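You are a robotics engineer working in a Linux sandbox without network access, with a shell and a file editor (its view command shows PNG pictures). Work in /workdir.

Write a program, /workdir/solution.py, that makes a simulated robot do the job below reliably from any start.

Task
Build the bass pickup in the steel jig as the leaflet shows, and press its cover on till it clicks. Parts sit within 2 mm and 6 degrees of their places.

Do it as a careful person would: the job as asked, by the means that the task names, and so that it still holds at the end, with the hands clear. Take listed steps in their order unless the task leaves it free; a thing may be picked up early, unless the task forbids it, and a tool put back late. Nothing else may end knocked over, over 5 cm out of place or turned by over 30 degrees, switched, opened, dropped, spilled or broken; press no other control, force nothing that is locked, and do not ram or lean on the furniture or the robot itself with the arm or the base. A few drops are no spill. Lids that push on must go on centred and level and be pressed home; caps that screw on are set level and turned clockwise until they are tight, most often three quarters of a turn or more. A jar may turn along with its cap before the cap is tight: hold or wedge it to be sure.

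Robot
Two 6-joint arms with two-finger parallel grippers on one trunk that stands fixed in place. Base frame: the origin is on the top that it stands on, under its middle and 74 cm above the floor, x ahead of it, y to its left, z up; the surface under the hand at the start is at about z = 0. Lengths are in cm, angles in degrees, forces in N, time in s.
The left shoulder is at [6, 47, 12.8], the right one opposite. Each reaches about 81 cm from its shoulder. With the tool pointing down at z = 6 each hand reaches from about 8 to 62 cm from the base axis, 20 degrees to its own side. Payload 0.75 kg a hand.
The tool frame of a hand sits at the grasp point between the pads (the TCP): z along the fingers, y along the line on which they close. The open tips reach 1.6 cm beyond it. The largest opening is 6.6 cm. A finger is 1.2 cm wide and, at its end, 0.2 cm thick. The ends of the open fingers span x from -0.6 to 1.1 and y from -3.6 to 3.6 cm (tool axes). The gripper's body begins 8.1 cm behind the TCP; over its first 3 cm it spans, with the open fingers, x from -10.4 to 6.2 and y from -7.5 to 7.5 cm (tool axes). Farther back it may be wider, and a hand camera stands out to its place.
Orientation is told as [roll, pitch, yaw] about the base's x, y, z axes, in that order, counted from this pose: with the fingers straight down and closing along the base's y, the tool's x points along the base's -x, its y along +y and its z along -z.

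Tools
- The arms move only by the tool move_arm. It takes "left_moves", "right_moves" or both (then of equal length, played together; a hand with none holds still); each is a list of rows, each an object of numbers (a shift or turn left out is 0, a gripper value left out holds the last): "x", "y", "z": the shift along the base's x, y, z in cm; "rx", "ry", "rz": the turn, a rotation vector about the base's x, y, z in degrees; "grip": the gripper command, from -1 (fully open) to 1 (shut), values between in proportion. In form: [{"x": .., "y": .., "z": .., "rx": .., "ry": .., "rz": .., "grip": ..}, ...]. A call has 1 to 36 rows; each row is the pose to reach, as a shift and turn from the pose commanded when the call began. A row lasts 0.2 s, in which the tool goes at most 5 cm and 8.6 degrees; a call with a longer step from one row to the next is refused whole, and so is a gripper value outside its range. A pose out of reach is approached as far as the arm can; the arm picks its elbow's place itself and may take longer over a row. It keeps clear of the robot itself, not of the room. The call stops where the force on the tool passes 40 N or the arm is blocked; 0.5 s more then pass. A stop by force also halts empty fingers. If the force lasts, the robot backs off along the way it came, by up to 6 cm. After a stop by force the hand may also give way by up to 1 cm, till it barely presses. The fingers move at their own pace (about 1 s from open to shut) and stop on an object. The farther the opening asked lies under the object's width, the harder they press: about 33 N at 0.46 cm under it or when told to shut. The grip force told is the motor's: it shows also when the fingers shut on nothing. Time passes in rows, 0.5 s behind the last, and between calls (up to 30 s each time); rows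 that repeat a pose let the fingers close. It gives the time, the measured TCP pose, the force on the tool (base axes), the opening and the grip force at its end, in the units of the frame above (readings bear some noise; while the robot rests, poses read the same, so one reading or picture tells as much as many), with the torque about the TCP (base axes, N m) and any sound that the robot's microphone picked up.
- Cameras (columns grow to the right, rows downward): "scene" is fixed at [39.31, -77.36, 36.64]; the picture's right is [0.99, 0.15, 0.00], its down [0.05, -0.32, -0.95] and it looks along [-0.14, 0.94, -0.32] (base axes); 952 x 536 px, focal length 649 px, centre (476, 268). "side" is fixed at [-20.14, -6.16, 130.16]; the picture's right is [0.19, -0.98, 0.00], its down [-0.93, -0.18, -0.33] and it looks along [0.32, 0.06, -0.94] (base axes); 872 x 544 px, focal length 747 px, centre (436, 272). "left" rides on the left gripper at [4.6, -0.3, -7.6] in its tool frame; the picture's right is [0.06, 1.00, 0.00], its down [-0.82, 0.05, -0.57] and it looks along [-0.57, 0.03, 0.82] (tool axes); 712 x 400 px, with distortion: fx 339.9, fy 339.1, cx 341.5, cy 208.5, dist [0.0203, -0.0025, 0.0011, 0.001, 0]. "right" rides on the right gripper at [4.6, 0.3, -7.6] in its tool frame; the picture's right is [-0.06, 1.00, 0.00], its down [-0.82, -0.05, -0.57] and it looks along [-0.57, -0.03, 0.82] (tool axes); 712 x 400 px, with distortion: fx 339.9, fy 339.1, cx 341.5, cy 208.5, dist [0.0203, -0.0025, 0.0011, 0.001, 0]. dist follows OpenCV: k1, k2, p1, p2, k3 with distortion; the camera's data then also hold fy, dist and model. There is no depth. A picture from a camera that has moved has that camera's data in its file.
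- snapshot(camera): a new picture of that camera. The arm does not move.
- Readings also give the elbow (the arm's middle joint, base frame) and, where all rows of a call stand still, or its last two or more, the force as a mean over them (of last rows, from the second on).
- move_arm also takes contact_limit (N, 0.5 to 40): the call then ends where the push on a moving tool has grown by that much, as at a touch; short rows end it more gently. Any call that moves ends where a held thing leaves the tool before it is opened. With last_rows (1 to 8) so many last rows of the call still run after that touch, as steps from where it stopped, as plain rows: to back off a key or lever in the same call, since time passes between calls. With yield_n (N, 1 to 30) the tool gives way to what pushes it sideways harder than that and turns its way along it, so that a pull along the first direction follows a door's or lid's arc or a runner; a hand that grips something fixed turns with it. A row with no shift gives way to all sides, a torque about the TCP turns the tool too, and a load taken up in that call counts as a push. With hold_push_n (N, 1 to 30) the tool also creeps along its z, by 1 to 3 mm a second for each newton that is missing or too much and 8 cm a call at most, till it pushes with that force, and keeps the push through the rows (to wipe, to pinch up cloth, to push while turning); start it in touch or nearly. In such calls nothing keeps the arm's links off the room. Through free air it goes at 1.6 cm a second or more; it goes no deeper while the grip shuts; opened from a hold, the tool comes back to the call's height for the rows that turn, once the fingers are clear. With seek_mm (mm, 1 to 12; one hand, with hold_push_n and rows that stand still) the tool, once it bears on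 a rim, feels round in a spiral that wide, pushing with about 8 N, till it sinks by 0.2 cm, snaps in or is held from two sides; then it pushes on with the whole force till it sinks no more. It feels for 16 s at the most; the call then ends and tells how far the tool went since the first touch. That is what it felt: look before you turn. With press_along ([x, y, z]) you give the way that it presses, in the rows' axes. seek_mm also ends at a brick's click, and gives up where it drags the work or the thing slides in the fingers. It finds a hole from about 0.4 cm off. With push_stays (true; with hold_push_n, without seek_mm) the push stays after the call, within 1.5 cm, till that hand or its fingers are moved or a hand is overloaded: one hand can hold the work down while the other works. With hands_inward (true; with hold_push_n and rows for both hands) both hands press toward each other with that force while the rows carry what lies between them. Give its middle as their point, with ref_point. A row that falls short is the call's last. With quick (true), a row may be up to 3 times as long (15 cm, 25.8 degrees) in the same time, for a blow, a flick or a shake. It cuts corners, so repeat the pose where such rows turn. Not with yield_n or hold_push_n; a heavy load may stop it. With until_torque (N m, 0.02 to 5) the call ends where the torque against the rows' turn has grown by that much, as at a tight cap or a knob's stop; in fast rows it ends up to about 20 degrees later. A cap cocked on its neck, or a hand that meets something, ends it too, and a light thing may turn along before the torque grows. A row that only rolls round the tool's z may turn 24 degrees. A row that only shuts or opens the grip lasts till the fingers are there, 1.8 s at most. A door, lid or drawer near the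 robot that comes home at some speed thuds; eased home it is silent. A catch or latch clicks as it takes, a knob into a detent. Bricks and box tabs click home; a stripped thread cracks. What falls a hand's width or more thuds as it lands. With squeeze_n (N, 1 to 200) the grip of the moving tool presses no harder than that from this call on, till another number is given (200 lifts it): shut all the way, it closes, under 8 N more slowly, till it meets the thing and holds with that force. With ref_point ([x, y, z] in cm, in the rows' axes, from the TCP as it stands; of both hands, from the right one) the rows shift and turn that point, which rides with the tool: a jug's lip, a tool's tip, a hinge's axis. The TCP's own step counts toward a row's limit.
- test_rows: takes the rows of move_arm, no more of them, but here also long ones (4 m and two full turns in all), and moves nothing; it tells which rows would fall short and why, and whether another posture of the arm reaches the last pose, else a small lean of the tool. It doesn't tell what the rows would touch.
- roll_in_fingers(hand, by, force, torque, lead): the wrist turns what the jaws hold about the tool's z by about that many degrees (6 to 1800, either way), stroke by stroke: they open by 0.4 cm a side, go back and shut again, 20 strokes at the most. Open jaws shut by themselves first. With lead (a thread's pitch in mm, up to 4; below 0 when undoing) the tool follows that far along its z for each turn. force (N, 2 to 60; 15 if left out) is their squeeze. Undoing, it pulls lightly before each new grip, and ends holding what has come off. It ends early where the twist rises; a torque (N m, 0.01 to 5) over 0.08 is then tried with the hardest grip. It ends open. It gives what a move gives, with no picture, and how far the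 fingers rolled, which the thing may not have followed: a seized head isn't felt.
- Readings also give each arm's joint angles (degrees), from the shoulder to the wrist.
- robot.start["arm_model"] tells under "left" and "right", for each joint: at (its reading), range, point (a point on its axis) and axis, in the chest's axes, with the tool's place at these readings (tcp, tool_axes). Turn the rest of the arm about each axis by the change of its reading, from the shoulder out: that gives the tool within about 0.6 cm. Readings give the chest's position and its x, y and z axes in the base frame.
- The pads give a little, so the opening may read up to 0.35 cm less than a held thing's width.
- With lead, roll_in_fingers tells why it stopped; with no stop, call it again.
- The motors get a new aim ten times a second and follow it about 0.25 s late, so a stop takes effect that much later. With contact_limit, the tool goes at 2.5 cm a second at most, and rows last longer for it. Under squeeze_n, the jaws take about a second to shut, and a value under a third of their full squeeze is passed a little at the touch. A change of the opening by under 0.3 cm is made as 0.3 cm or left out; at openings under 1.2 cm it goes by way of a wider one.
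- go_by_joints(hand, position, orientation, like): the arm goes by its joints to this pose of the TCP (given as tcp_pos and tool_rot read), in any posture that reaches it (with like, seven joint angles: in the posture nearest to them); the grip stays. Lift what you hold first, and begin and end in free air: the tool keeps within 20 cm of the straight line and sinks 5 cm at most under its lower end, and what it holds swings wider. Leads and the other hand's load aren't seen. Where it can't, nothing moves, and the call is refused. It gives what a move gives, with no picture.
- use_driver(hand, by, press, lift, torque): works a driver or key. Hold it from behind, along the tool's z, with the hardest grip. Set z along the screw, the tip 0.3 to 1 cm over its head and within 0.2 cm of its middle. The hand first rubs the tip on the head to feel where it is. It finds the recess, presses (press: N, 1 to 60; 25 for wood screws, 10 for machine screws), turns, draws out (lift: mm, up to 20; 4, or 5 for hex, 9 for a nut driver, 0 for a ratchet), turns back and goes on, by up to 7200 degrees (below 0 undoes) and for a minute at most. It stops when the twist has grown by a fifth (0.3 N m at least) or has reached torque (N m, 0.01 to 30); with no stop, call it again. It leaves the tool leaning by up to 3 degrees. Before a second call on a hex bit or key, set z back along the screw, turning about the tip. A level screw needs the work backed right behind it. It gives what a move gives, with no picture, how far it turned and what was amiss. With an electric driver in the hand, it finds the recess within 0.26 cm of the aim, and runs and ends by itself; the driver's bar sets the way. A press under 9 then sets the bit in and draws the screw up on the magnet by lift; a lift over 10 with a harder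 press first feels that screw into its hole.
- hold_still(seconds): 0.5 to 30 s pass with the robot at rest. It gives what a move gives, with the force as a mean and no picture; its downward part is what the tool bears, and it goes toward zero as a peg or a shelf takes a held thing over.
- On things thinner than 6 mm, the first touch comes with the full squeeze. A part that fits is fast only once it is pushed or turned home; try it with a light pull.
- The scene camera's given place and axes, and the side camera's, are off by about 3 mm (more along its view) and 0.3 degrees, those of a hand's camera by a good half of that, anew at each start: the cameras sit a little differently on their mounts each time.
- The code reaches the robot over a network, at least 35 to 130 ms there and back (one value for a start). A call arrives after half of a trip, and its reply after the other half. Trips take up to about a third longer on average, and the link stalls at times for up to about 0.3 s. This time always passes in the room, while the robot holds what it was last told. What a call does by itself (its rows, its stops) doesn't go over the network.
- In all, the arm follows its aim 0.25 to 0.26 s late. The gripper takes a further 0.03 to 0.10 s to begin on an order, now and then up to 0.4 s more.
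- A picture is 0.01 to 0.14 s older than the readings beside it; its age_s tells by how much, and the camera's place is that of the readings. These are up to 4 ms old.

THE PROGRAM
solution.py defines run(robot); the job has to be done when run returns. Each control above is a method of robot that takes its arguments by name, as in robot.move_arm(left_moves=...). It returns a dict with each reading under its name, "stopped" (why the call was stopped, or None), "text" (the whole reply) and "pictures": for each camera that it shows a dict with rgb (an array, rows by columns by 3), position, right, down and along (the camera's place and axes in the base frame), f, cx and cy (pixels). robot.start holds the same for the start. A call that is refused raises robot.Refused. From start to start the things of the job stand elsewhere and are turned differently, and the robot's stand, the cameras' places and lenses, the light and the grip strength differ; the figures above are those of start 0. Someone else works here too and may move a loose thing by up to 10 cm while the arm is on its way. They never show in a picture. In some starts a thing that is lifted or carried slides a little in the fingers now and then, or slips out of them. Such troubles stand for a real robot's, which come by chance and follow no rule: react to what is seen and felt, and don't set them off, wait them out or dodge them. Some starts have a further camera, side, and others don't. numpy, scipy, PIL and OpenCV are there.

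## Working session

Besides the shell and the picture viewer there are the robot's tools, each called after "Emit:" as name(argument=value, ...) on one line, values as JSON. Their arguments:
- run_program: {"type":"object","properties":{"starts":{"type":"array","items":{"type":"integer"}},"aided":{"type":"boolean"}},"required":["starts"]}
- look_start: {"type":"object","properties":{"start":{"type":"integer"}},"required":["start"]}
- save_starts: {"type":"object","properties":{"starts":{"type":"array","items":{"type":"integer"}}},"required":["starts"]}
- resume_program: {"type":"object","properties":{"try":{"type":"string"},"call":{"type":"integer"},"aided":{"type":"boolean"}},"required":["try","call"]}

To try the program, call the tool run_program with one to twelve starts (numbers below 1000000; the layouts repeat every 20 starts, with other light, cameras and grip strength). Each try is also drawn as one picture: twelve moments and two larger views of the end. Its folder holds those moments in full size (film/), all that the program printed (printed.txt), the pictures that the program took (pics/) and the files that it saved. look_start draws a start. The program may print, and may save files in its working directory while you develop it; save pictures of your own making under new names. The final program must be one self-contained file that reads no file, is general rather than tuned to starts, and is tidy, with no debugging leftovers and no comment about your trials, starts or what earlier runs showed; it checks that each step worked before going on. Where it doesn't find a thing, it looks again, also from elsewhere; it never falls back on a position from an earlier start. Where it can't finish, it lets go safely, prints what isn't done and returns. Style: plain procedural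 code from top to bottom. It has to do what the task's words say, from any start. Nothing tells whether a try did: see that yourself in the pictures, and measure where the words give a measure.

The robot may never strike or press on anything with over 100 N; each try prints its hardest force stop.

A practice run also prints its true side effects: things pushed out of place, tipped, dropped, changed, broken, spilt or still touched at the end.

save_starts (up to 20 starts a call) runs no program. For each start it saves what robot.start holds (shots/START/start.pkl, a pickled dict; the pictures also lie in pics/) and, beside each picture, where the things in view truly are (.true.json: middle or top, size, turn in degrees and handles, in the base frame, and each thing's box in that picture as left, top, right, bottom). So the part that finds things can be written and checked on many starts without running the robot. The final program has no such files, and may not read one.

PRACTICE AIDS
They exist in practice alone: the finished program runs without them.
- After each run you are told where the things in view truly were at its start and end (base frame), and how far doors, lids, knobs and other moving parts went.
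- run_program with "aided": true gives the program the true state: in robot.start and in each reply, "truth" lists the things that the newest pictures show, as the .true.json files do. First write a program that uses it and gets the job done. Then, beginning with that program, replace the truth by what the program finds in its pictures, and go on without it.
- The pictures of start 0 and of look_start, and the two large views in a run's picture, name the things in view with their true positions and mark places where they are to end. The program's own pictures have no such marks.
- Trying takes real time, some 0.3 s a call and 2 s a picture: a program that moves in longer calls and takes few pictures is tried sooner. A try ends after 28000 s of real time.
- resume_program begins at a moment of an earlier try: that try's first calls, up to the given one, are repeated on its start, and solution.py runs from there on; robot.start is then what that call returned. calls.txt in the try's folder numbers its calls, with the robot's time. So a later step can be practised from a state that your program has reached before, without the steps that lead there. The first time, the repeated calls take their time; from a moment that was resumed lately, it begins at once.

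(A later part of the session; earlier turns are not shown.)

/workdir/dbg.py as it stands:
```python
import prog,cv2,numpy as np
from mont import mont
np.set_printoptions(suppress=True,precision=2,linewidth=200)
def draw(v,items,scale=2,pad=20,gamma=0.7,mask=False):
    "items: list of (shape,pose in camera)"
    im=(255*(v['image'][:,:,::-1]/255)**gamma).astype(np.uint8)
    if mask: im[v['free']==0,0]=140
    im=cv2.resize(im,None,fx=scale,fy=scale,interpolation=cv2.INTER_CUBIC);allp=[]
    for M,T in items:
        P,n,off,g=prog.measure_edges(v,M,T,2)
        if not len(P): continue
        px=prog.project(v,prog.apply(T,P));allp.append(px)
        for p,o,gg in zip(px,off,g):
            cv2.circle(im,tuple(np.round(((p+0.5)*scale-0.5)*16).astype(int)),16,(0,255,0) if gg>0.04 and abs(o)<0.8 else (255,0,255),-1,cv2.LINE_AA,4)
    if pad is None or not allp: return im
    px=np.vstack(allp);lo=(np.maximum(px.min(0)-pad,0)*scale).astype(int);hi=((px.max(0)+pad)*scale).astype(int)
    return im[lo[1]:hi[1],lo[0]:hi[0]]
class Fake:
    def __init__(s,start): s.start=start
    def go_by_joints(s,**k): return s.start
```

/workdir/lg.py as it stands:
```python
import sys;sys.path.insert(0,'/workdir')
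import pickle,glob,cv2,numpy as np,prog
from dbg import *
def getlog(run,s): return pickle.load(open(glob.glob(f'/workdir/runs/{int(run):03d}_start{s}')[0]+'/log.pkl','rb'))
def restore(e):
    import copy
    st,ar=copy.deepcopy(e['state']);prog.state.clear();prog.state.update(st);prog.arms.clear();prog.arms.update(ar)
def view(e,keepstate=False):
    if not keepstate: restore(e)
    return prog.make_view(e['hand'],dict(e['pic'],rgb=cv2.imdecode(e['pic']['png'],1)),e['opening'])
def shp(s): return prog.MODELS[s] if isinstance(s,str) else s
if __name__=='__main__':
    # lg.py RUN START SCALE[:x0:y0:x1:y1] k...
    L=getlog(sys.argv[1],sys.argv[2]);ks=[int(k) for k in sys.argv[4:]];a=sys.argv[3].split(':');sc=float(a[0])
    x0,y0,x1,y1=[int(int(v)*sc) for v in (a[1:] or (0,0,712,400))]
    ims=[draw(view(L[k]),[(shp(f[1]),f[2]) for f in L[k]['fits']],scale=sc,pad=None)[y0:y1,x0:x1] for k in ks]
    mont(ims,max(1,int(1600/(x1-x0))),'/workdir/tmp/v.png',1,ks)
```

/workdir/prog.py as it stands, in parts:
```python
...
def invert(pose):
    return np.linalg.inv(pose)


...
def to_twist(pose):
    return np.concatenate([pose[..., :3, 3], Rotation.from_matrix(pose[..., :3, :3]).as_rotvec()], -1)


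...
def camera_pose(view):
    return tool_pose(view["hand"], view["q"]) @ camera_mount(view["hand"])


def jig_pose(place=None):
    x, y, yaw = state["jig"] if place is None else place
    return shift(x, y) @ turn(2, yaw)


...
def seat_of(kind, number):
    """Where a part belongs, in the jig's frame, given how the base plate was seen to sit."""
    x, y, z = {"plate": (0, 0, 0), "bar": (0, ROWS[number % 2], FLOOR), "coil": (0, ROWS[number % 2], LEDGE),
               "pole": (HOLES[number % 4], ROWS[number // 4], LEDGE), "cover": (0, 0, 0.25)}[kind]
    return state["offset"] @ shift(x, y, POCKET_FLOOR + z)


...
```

```bash
cd /workdir; awk '$1>=227 && $1<=300' runs/022_start9/log.txt | grep -v "held mm" | cut -c1-110 | head -70; python3 lg.py 22 9 2:150:100:550:330 43 48 50 53
```

```text
 227 #130 v42   aim side 0.11 h 1.39 work [0.1 0.8 1.1] sh 0.85/97 | est-true [-0.3  0.1  0.1] tilt 0/0 F [1.6
 227 #130 v42    lift 0.20
 231 #132 v42    settle mm [0.  0.3 0.6] [ 0.2 -0.1  0.1]
 231 #133 v43   aim side 0.11 h 0.55 work [0.1 0.9 0.9] sh 0.82/93 | est-true [-0.4  0.1  0.1] tilt 1/0 F [-0.
 231 #133 v43    settle mm [-0.1  0.3  0.1] [ 0.4  0.3 -0. ]
 231 #134 v44   aim side 0.11 h 0.56 work [0.  0.9 0.9] sh 0.83/93 | est-true [-0.4  0.1  0.1] tilt 1/0 F [-0.
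 231 #134 v44    settle mm [-0.1  0.3 -0. ] [0.5 0.2 0. ]
 231 #135 v45   aim side 0.10 h 0.55 work [-0.   0.9  0.9] sh 0.86/93 | est-true [-0.4  0.1  0.1] tilt 1/0 F [
 231 #135 v45    settle mm [-0.1  0.2  0. ] [0.5 0.4 0. ]
 231 #136 v46   aim side 0.11 h 0.54 work [0.1 0.9 0.9] sh 0.82/93 | est-true [-0.4  0.1  0.1] tilt 1/0 F [-0.
 231 #136 v46    settle mm [-0.1  0.3  0.1] [0.2 0.5 0. ]
 231 #137 v47   aim side 0.11 h 0.54 work [0.  0.9 0.9] sh 0.82/93 | est-true [-0.4  0.1  0.1] tilt 1/0 F [-0.
 235 #139 v48   aim side 0.13 h 0.24 work [0.1 0.9 0.8] sh 0.56/92 | est-true [-0.3  0.1  0.1] tilt 0/1 F [-4.
 237 #141 v49   aim side 0.16 h 0.77 work [-0.1  0.6  0.8] sh 0.51/98 | est-true [-0.4  0.1  0.1] tilt 0/1 F [
 237 #141 v49    lift 0.24
 240 #143 v49    settle mm [-0.1 -0.5  0.8] [-0.4 -0.1 -0. ]
 240 #144 v50   aim side 0.11 h 0.50 work [-0.1  0.8  0.9] sh 0.56/86 | est-true [-0.3  0.   0.1] tilt 0/1 F [
 242 #145 v50    settle mm [-0.3 -0.2  0.7] [-0.1 -0.1 -0. ]
 242 #146 v51   aim side 0.10 h 0.57 work [0.7 0.6 0.3] sh 0.58/87 | est-true [-0.3  0.1  0.1] tilt 0/1 F [-0.
 243 #147 v51    settle mm [ 0.1 -0.1 -0.4] [-0.3 -0.3 -0. ]
 243 #148 v52   aim side 0.14 h 0.54 work [0.  0.6 0.9] sh 0.60/92 | est-true [-0.4  0.1  0.1] tilt 0/1 F [-2.
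 250 #153 v52    settle mm [ 0.7 -0.4  1.1] [0. 0. 0.]
 250 #154 v53   aim side 0.19 h 0.48 work [-0.1  0.8  0.9] sh 0.54/97 | est-true [-0.3  0.   0.1] tilt 0/0 F [
 256 #159 v53    settle mm [-1.3  1.3 -0.3] [0.6 0.2 0. ]
 256 #160 v54   aim side 0.17 h 0.60 work [0.8 0.8 0.6] sh 0.62/91 | est-true [-0.3  0.1  0.1] tilt 0/0 F [3.8
 258 #162 v55   aim side 0.24 h 0.88 work [1.  0.7 0.3] sh 0.65/90 | est-true [-0.3  0.1  0.1] tilt 1/0 F [1.7
 258 #162 v55    lift 0.20
 267 #168 v55    settle mm [-0.3 -0.5 -1. ] [ 0.  -0.1  0.2]
 267 #169 v56   aim side 0.13 h 0.70 work [0.4 0.5 0.6] sh 0.56/93 | est-true [-0.3  0.1  0.1] tilt 0/1 F [-4.
 273 #174 v56    settle mm [ 0.4  0.8 -0.2] [0.3 0.1 0.2]
 273 #175 v57   aim side 0.13 h 0.61 work [0.2 0.7 0.6] sh 0.59/92 | est-true [-0.4  0.1  0.1] tilt 1/0 F [-0.
 278 #178 v57    settle mm [-0.2 -0.3 -1.2] [-0.1 -0.1 -0.1]
 278 #179 v58   aim side 0.12 h 0.65 work [0.  0.9 0.9] sh 0.56/87 | est-true [-0.3  0.   0.1] tilt 0/0 F [-4.
 284 #184 v58    settle mm [-0.5 -0.4 -0.4] [-0.3  0.1 -0.2]
 284 #185 v59   aim side 0.12 h 0.61 work [-0.1  0.7  0.9] sh 0.57/86 | est-true [-0.3  0.   0.1] tilt 0/0 F [
 286 #187 v59    settle mm [0.2 0.1 0.1] [0.1 0.  0.2]
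 286 #188 v60   aim side 0.12 h 0.56 work [-0.1  0.8  0.7] sh 0.56/91 | est-true [-0.4  0.1  0.1] tilt 0/0 F [
 289 #190 v61   aim side 0.11 h 1.25 work [0.5 0.6 0.4] sh 0.68/99 | est-true [-0.3  0.1  0.1] tilt 0/0 F [-4.
 289 #190 v61    lift 0.24
 294 #193 v61    settle mm [ 0.3 -0.2  1.3] [-0.1 -0.1 -0. ]
 294 #194 v62   aim side 0.15 h 0.40 work [-0.1  0.9  0.9] sh 0.57/91 | est-true [-0.4  0.1  0.1] tilt 0/0 F [
 298 #198 v62    settle mm [ 0.2 -0.2 -0.2] [-0.2 -0.1 -0. ]
 298 #199 v63   aim side 0.15 h 0.59 work [-0.   0.8  0.8] sh 0.57/92 | est-true [-0.3  0.1  0.1] tilt 0/0 F [
 298 #199 v63    settle mm [ 0.3 -0.1 -0.4] [ 0.  -0.1 -0. ]
 298 #200 v64   aim side 0.15 h 0.58 work [-0.1  0.8  0.8] sh 0.59/92 | est-true [-0.3  0.1  0.1] tilt 0/0 F [
 298 #200 v64    settle mm [ 0.3 -0.2 -0.3] [-0.1 -0.1  0. ]
 298 #201 v65   aim side 0.15 h 0.59 work [0.1 0.8 0.8] sh 0.58/92 | est-true [-0.3  0.1  0.1] tilt 0/0 F [-2.
 298 #201 v65    settle mm [ 0.3 -0.  -0.3] [-0.1 -0.2  0.1]
 298 #202 v66   aim side 0.10 h 0.60 work [0.6 1.6 0.7] sh 0.58/92 | est-true [-0.3  0.1  0.1] tilt 0/0 F [-2.
```

View /workdir/tmp/v.png

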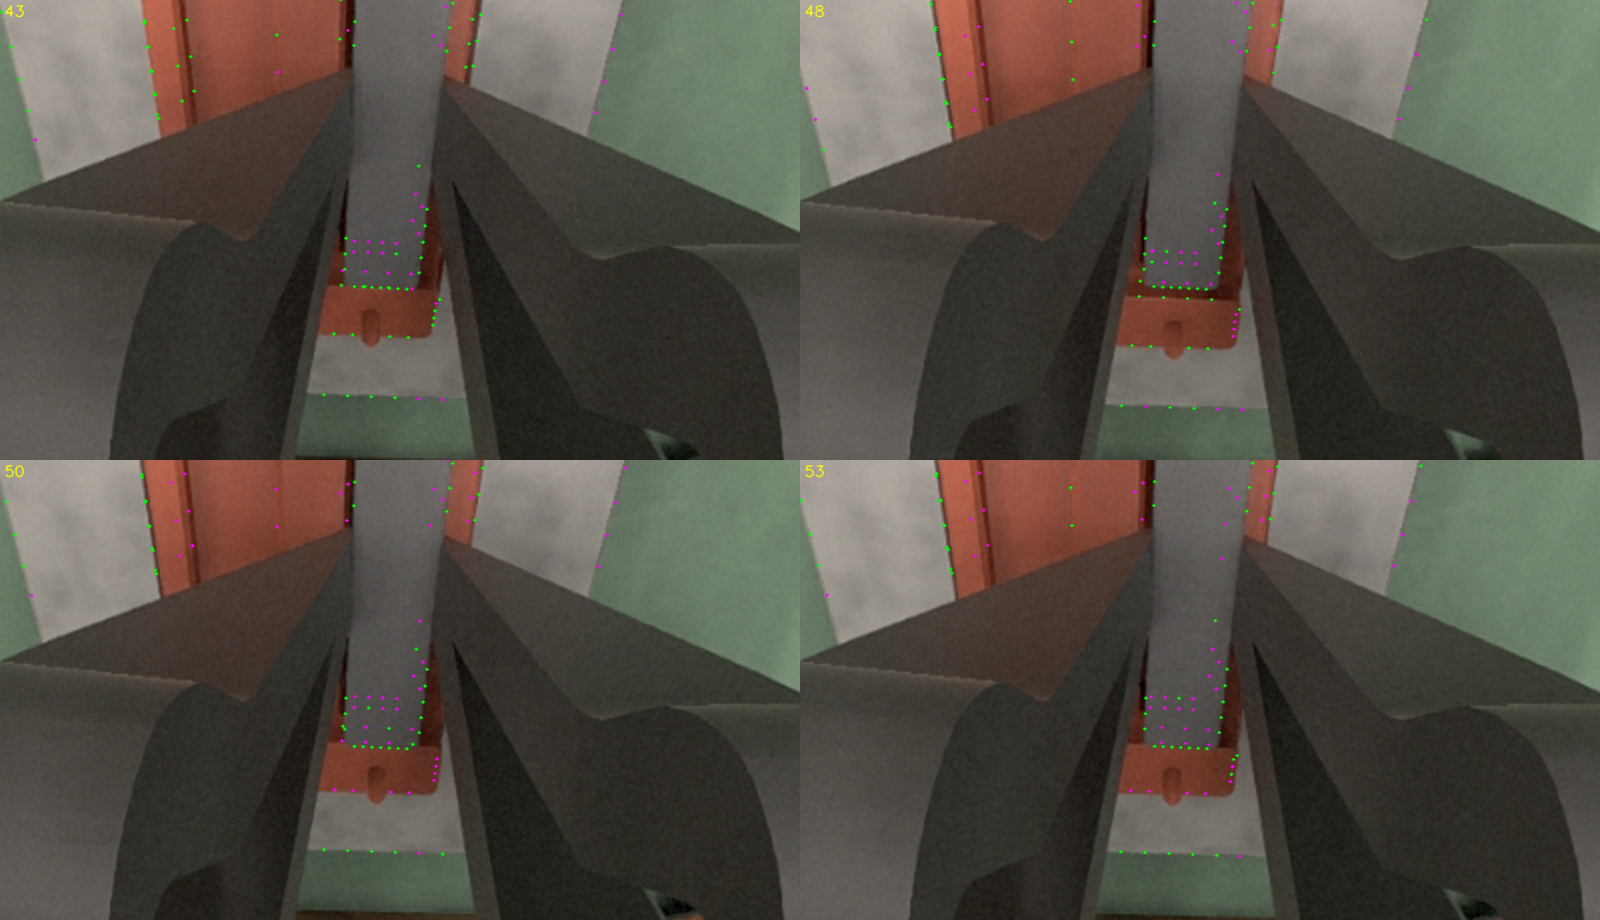

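```bash
cd /workdir; cat > t15.py <<'E'
from lg import *
import sys
P=prog;np.set_printoptions(suppress=True,precision=2,linewidth=200)
L=getlog(22,9)
for k in list(range(42,56)):
    e=L[k];v=view(e);S=P.state
    f={t[0]:t for t in e['fits']}
    seat=P.seat_of('bar',0)
    work=f['work'][2];part=f['held'][2]
    if (P.invert(work@seat)@part)[0,0]<0: seat=seat@P.HALF_TURN
    m=P.to_twist(P.invert(work@seat)@part)
    W=P.invert(P.jig_pose())@P.camera_pose(v)@work
    print(k,m[:3]*10,np.degrees(m[3:]),'work',W[:3,3]*10,np.degrees(P.to_twist(W)[3:]))
print(L[43]['pic'].keys(), L[43]['pic']['position'],L[43]['pic']['right'],L[43]['pic']['down'])
E
python3 t15.py; sed -n 128,140p runs/022_start9/calls.txt | cut -c1-400
```

```text
42 [ 0.64  0.52 13.87] [ 0.04  0.02 -0.6 ] work [0.1  0.81 1.12] [-0.08  0.05  0.  ]
43 [-0.41  0.97  5.51] [-0.17  0.35 -0.05] work [0.07 0.91 0.89] [-0.1   0.07 -0.01]
44 [-0.39  1.    5.62] [-0.14  0.45 -0.1 ] work [0.03 0.89 0.93] [-0.1   0.04  0.01]
45 [-0.27  0.96  5.49] [-0.29  0.48 -0.09] work [-0.04  0.88  0.87] [-0.11  0.01  0.  ]
46 [-0.34  0.96  5.42] [-0.41  0.2  -0.14] work [0.06 0.86 0.85] [-0.11  0.05  0.03]
47 [-0.31  0.97  5.41] [-0.42  0.22 -0.12] work [0.05 0.85 0.88] [-0.12  0.04  0.03]
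48 [-0.26  1.18  2.41] [ 0.18  0.3  -0.18] work [0.12 0.85 0.81] [-0.1   0.14  0.03]
49 [1.21 1.09 7.71] [ 0.18  0.1  -0.04] work [-0.1   0.62  0.8 ] [-0.08  0.06 -0.04]
50 [0.66 0.89 5.02] [ 0.33 -0.15  0.02] work [-0.07  0.8   0.91] [-0.11  0.1  -0.01]
51 [-0.34  0.97  5.68] [ 0.33 -0.11 -0.02] work [0.65 0.59 0.31] [-0.15  0.08  0.  ]
52 [0.98 0.97 5.38] [ 0.27 -0.53 -0.01] work [0.01 0.65 0.95] [-0.11  0.13 -0.05]
53 [0.86 1.65 4.85] [ 0.1   0.23 -0.09] work [-0.06  0.79  0.91] [-0.1   0.03 -0.04]
54 [-1.61  0.1   6.02] [-0.17  0.04  0.11] work [0.77 0.82 0.57] [-0.11  0.09 -0.05]
55 [-2.33 -0.19  8.82] [-0.41  0.02 -0.03] work [0.95 0.66 0.27] [-0.08  0.08  0.01]
dict_keys(['position', 'right', 'down', 'along', 'f', 'cx', 'cy', 'fy', 'dist', 'model', 'age_s', 'png']) [23.42 -6.84 11.95] [-1.   -0.05 -0.02] [-0.05  0.83  0.55]
128 222.0 s move_arm
129 227.2 s move_arm
130 227.2 s snapshot
131 229.7 s move_arm
132 230.8 s move_arm
133 230.9 s snapshot
134 231.2 s snapshot
135 231.5 s snapshot
136 231.8 s snapshot
137 232.1 s snapshot
138 234.6 s move_arm
139 234.6 s snapshot
140 237.0 s move_arm
```

```bash
cd /workdir; grep -E "PART|TROUBLE|seated|picked|place|REPLY|looked|searched" runs/022_start9/log.txt | cut -c1-260 | uniq -c -f3 | cut -c5- | head -90
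```

```text
  1  120 #64 v23 PART plate 0
  1  149 #74 v25  picked left w 4.54 pinch [-3.94 -0.    0.57] axis [ 0. -0. -1.] q [  38.   13.  114.   -1.   52. -147.]
  1  202 #118 v39  seated plate mm [ 0.4 -0.3  0.8] deg [-0.4 -0.2 -0. ] sh 0.94/177 | est-true [-0.3  0.1  0.1] tilt 0/0
  1  202 #118 v39 PART bar 0
  1  222 #128 v41  picked left w 1.08 pinch [-0.03 -0.    0.36] axis [-0. -0. -1.] q [ 62.   5. 123.  -1.  50. 152.]
  1  347 #245 v76 TROUBLE in insert the bar does not go into its seat
  1  347 #245 v76  place bar [35.  0.] 0
  1  380 #262 v78  picked left w 1.08 pinch [-0.08  0.01  0.31] axis [-0.  0. -1.] q [59. 48. 55. -1. 75. 58.]
  1  494 #370 v116  seated bar mm [ 0.1 -0.2 -0.4] deg [-0.6 -0.3 -0.4] sh 1.00/54 | est-true [-0.3 -0.  -0. ] tilt 1/0
  1  494 #370 v116 PART bar 1
  1  509 #378 v118  picked left w 1.08 pinch [-0.04  0.    0.29] axis [-0.  0. -1.] q [ 70.   2. 128.  -1.  49. 159.]
  1  581 #452 v155 TROUBLE in insert the bar does not go into its seat
  1  581 #452 v155  place bar [35.  0.] 60
  2  604 #464 v158 TROUBLE in plan_grasp neither hand can take the bar where it lies
  1  612 #468 v160  searched ('bar', 1) co[ 29.7 -20.3   2.3]0.94 co[20.9 28.1  1.2]0.89 co[17.8 11.1  1.6]0.88 po[ 27.7 -12.8   1. ]0.71 po[ 10.4 -25.1   0.9]0.71 po[ 19.8 -35.2   0.9]0.71 po[ 25.4 -30.2   1.9]0.71 po[ 29.4 -29.6   1.9]0.71 po[ 11.  -20.7   0.9]0
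  2  617 #470 v161 TROUBLE in plan_grasp neither hand can take the bar where it lies
  1  624 #474 v163  searched ('bar', 1) co[ 29.7 -20.3   2.3]0.94 co[20.9 28.1  1.2]0.89 co[17.8 11.1  1.6]0.88 po[ 27.7 -12.8   1. ]0.71 po[ 10.4 -25.1   0.9]0.71 po[ 19.8 -35.2   0.9]0.71 po[ 25.4 -30.2   1.9]0.71 po[ 29.4 -29.6   1.9]0.71 po[ 11.  -20.7   0.9]0
  2  629 #476 v164 TROUBLE in plan_grasp neither hand can take the bar where it lies
  1  637 #480 v166  searched ('bar', 1) co[ 29.7 -20.3   2.3]0.94 co[20.9 28.1  1.2]0.89 co[17.8 11.1  1.6]0.88 po[ 27.7 -12.8   1. ]0.71 po[ 10.4 -25.1   0.9]0.71 po[ 19.8 -35.2   0.9]0.71 po[ 25.4 -30.2   1.9]0.71 po[ 29.4 -29.6   1.9]0.71 po[ 11.  -20.7   0.9]0
  1  637 #480 v166 TROUBLE in plan_grasp neither hand can take the bar where it lies
  1  646 #486 v169  searched ('bar', 2) co[ 29.7 -20.3   2.3]0.94 co[20.9 28.1  1.2]0.89 co[17.8 11.1  1.6]0.88 po[ 27.7 -12.8   1. ]0.71 po[ 10.4 -25.1   0.9]0.71 po[ 19.8 -35.2   0.9]0.71 po[ 25.4 -30.2   1.9]0.71 po[ 29.4 -29.6   1.9]0.71 po[ 11.  -20.7   0.9]0
  2  652 #489 v170 TROUBLE in plan_grasp neither hand can take the bar where it lies
  1  663 #494 v172  searched ('bar', 1) co[ 29.7 -20.3   2.2]0.94 co[20.9 28.1  1.2]0.89 co[17.8 11.1  1.6]0.88 po[ 27.7 -12.8   0.9]0.71 po[ 10.4 -25.1   0.9]0.71 po[ 19.8 -35.2   0.9]0.71 po[ 25.4 -30.2   1.9]0.71 po[ 29.4 -29.6   1.9]0.71 po[ 11.  -20.7   0.9]0
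  5  670 #497 v173 TROUBLE in plan_grasp neither hand can take the bar where it lies
  1  681 #503 v176  searched ('bar', 1) co[ 29.7 -20.3   2.2]0.94 co[20.9 28.1  1.2]0.89 co[17.8 11.2  1.6]0.88 po[ 27.7 -12.8   0.9]0.71 po[ 10.4 -25.1   0.9]0.71 po[ 19.8 -35.2   0.9]0.71 po[ 25.4 -30.2   1.9]0.71 po[ 29.4 -29.6   1.9]0.71 po[ 11.  -20.7   0.9]0
  2  686 #505 v177 TROUBLE in plan_grasp neither hand can take the bar where it lies
  1  704 #513 v180  looked about [42.02 11.22  2.52] co[ 29.7 -20.3   2.2]0.94 co[20.9 28.1  1.2]0.89 co[17.8 11.2  1.6]0.88 po[ 27.7 -12.8   0.9]0.71 po[ 10.4 -25.1   0.9]0.71 po[ 19.8 -35.2   0.9]0.71 po[ 25.4 -30.2   1.9]0.71 po[ 29.4 -29.6   1.9]0.71 po[ 11.  
  1  704 #513 v180 TROUBLE in approach the bar is not where it was
  1  704 #513 v180 TROUBLE in plan_grasp neither hand can take the bar where it lies
  1  711 #517 v182  searched ('bar', 1) co[ 29.7 -20.3   2.2]0.94 co[20.9 28.1  1.2]0.89 co[17.7 11.2  1.6]0.88 po[ 27.7 -12.8   0.9]0.71 po[ 10.4 -25.1   0.9]0.71 po[ 19.8 -35.2   0.9]0.71 po[ 25.4 -30.2   1.9]0.71 po[ 29.4 -29.6   1.9]0.71 po[ 11.  -20.7   0.9]0
  1  728 #526 v184  picked left w 1.08 pinch [-0.05  0.01  0.34] axis [ 0.  0. -1.] q [ 59.  47.  56.  -1.  75. 118.]
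  1  756 #547 v190  seated bar mm [-0.4  0.   0.2] deg [0.  0.1 0. ] sh 1.00/54 | est-true [-0.4  0.1  0. ] tilt 0/0
  1  756 #547 v190 PART coil 0
  1  775 #556 v192  picked left w 2.13 pinch [-0.97 -0.    1.  ] axis [-0.14 -0.   -0.99] q [ 27. -11. 152.  45.  41. -12.]
  1  812 #583 v200  seated coil mm [-0.1  0.3  1.2] deg [ 0.1  0.5 -0.1] sh 0.95/125 | est-true [-0.3  0.   0.1] tilt 1/0
  1  812 #583 v200 PART coil 1
  1  828 #591 v202  picked left w 2.13 pinch [-1.02  0.01  0.94] axis [-0.  0. -1.] q [ 73.  15. 110.  -1.  54.  98.]
  1  934 #695 v238 TROUBLE in insert the coil does not go into its seat
  1  934 #695 v238  place coil [35.  0.] 30
  1  968 #712 v240  picked left w 2.13 pinch [-1.04  0.01  0.91] axis [-0.    0.01 -1.  ] q [60. 46. 57. -1. 74. 89.]
  1  988 #728 v248  seated coil mm [-0.1  0.5  0.7] deg [-0.4 -0.   0.3] sh 0.96/119 | est-true [-0.4  0.2  0. ] tilt 0/0
  1  988 #728 v248 PART pole 0
  1 1004 #738 v250  picked left w 0.78 pinch [0.   0.   1.39] axis [-0.41 -0.   -0.91] q [ 67.  48.  57.  11.  52. 152.]
  1 1050 #775 v260  seated pole mm [-0.1 -0.2 -0.2] deg [-0.  0.  0.] sh 0.74/338 | est-true [-0.5  0.1 -0. ] tilt 0/0
  1 1050 #775 v260 PART pole 1
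  1 1071 #785 v262  picked right w 0.78 pinch [ 0.05 -0.    1.32] axis [-0.14  0.   -0.99] q [ 71.  -7. 141.   8.  49.  49.]
  1 1093 #797 v266  seated pole mm [ 0.  -0.   0.6] deg [-0.  0. -0.] sh 0.78/368 | est-true [-0.4  0.1  0.1] tilt 0/0
  1 1093 #797 v266 PART pole 2
  1 1108 #805 v268  picked right w 0.81 pinch [ 0.04 -0.    1.2 ] axis [-0.14  0.   -0.99] q [ 41. -11. 146.  -2.  52.  -5.]
  1 1132 #820 v272  seated pole mm [0.  0.  1.4] deg [-0. -0. -0.] sh 0.79/316 | est-true [-0.4  0.1  0.1] tilt 0/0
  1 1132 #820 v272 PART pole 3
  1 1151 #830 v274  picked right w 0.81 pinch [-0.01  0.    1.27] axis [-0.13  0.   -0.99] q [ 36.  -1. 132.   5.  54.  31.]
  1 1181 #850 v279  seated pole mm [-0.  -0.1 -1.1] deg [-0. -0.  0.] sh 0.77/253 | est-true [-0.4  0.1 -0.1] tilt 0/0
  1 1181 #850 v279 PART pole 4
  1 1199 #859 v281  picked right w 0.81 pinch [-0.02 -0.    1.32] axis [-0.14  0.   -0.99] q [ 33.   5. 125.   4.  57.  28.]
  1 1222 #872 v285  seated pole mm [-8.4 -5.4 10.3] deg [ 0.9 -0.5  0. ] sh 0.88/268 | est-true [ 0.3 -0.8  1. ] tilt 1/0
  1 1222 #872 v285 TROUBLE in inspect the pole sits badly
  1 1242 #883 v287 TROUBLE in pick_up the fingers missed the pole
  1 1254 #890 v289  looked about [25.76 -4.23  6.68] co[ 29.7 -20.3   2.3]0.94 po[ 11.  -20.7   0.9]0.71 po[ 40.2 -14.    1. ]0.71 po[ 38.6 -28.3   1.9]0.71 ba[42.  11.2  2.4]0.75
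  1 1270 #898 v291  picked right w 0.81 pinch [-0.07 -0.    1.33] axis [-0.14  0.   -0.99] q [ 73.  -1. 135.   8.  48.  65.]
  1 1321 #938 v298 TROUBLE in see_held the pole cannot be made out in the fingers
  1 1321 #938 v298  place pole [35. -4.] -150
  1 1360 #956 v300 TROUBLE in pick_up the fingers missed the pole
  1 1378 #964 v302  looked about [34.58 -3.69  2.84] co[ 29.7 -20.3   2.3]0.94 po[ 40.1 -14.    1. ]0.71 po[ 38.6 -28.3   1.9]0.71 ba[42.  11.2  2.4]0.75 po[35.  -3.4  1.2]0.51
  1 1398 #973 v304  picked right w 0.81 pinch [-0.01 -0.    1.32] axis [-0.14 -0.   -0.99] q [  47.   27.   93.   -8.   55. -131.]
  1 1552 #1092 v330 TROUBLE in insert the pole does not go into its seat
  1 1552 #1092 v330  place pole [35.  2.] -150
  1 1580 #1105 v332  picked right w 0.81 pinch [ 0.06 -0.01  1.3 ] axis [-0.14 -0.   -0.99] q [  61.   44.   62.   -6.   66. -150.]
  1 1671 #1165 v352 TROUBLE in insert the pole does not go into its seat
  1 1671 #1165 v352  place pole [35. -8.] -150
  1 1707 #1180 v354  picked right w 0.81 pinch [-0.03  0.    1.32] axis [-0.14  0.   -0.99] q [  55.   27.   92.   -5.   53. -154.]
  1 1834 #1274 v380 TROUBLE in insert the pole does not go into its seat
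  1 1834 #1274 v380  place pole [35.  2.] -150
  1 1865 #1289 v382  picked right w 0.81 pinch [-0.01 -0.    1.28] axis [-0.14 -0.   -0.99] q [  61.   44.   62.   -5.   66. -149.]
  1 2006 #1399 v411 TROUBLE in insert the pole does not go into its seat
  1 2006 #1399 v411  place pole [35.  2.] -90
  1 2040 #1415 v413  picked right w 0.81 pinch [-0.02  0.    1.35] axis [-0.14  0.   -0.99] q [ 58.  44.  62.   3.  67. 144.]
  1 2142 #1492 v436 TROUBLE in insert the pole does not go into its seat
  1 2142 #1492 v436  place pole [35. -8.] 60
  1 2172 #1505 v438  picked right w 0.81 pinch [-0.05  0.01  1.24] axis [-0.14  0.   -0.99] q [54. 39. 70. -2. 78. -8.]
  1 2300 #1603 v463 TROUBLE in insert the pole does not go into its seat
  1 2300 #1603 v463  place pole [35.  2.] -150
  1 2332 #1618 v465  picked right w 0.81 pinch [0.02 0.   1.23] axis [-0.14  0.   -0.99] q [  61.   44.   62.   -5.   67. -149.]
  1 2463 #1720 v492 TROUBLE in insert the pole does not go into its seat
  1 2463 #1720 v492  place pole [35.  2.] -150
  1 2491 #1733 v494  picked right w 0.81 pinch [-0.02 -0.    1.2 ] axis [-0.14 -0.   -0.99] q [  61.   44.   62.   -6.   66. -149.]
  1 2625 #1839 v524 TROUBLE in insert the pole does not go into its seat
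  1 2625 #1839 v524  place pole [35.  2.] 180
```

```bash
cd /workdir; awk '$1>=1199 && $1<=1225' runs/022_start9/log.txt | cut -c1-150; python3 lg.py 22 9 2:150:50:550:330 283 284 285 279
```

```text
1199 #859 v281  picked right w 0.81 pinch [-0.02 -0.    1.32] axis [-0.14  0.   -0.99] q [ 33.   5. 125.   4.  57.  28.]
1206 #862 v282    held mm [ 0.6 -0.1  0.2] deg [ 0.1 -0.2 -0. ] sh 1.00/24 pinch [-0.08  0.01  1.3 ] w 0.81
1206 #862 v282   aim side 2.37 h 2.22 work [ 0.3 -0.  -0. ] sh 0.78/241 | est-true [-0.4  0.2 -0.1] tilt 0/1 F [-0.6, -2.2, -2.0]
1206 #862 v282    lift 0.08
1210 #864 v282    settle mm [ 0.  -0.1 -0.4] [-0.1  0.1  0.2]
1210 #865 v283   aim side 0.05 h 1.55 work [ 0.3 -0.3 -0.5] sh 0.73/184 | est-true [-0.3  0.2 -0.1] tilt 0/0 F [1.7, 3.6, 1.3]
1213 #867 v284   aim side 0.09 h 0.73 work [ 0.  -0.1 -0.3] sh 0.75/173 | est-true [-0.3  0.1 -0.1] tilt 0/0 F [0.1, 0.3, 1.0]
1222 #872 v285  seated pole mm [-8.4 -5.4 10.3] deg [ 0.9 -0.5  0. ] sh 0.88/268 | est-true [ 0.3 -0.8  1. ] tilt 1/0
1222 #872 v285 TROUBLE in inspect the pole sits badly
```

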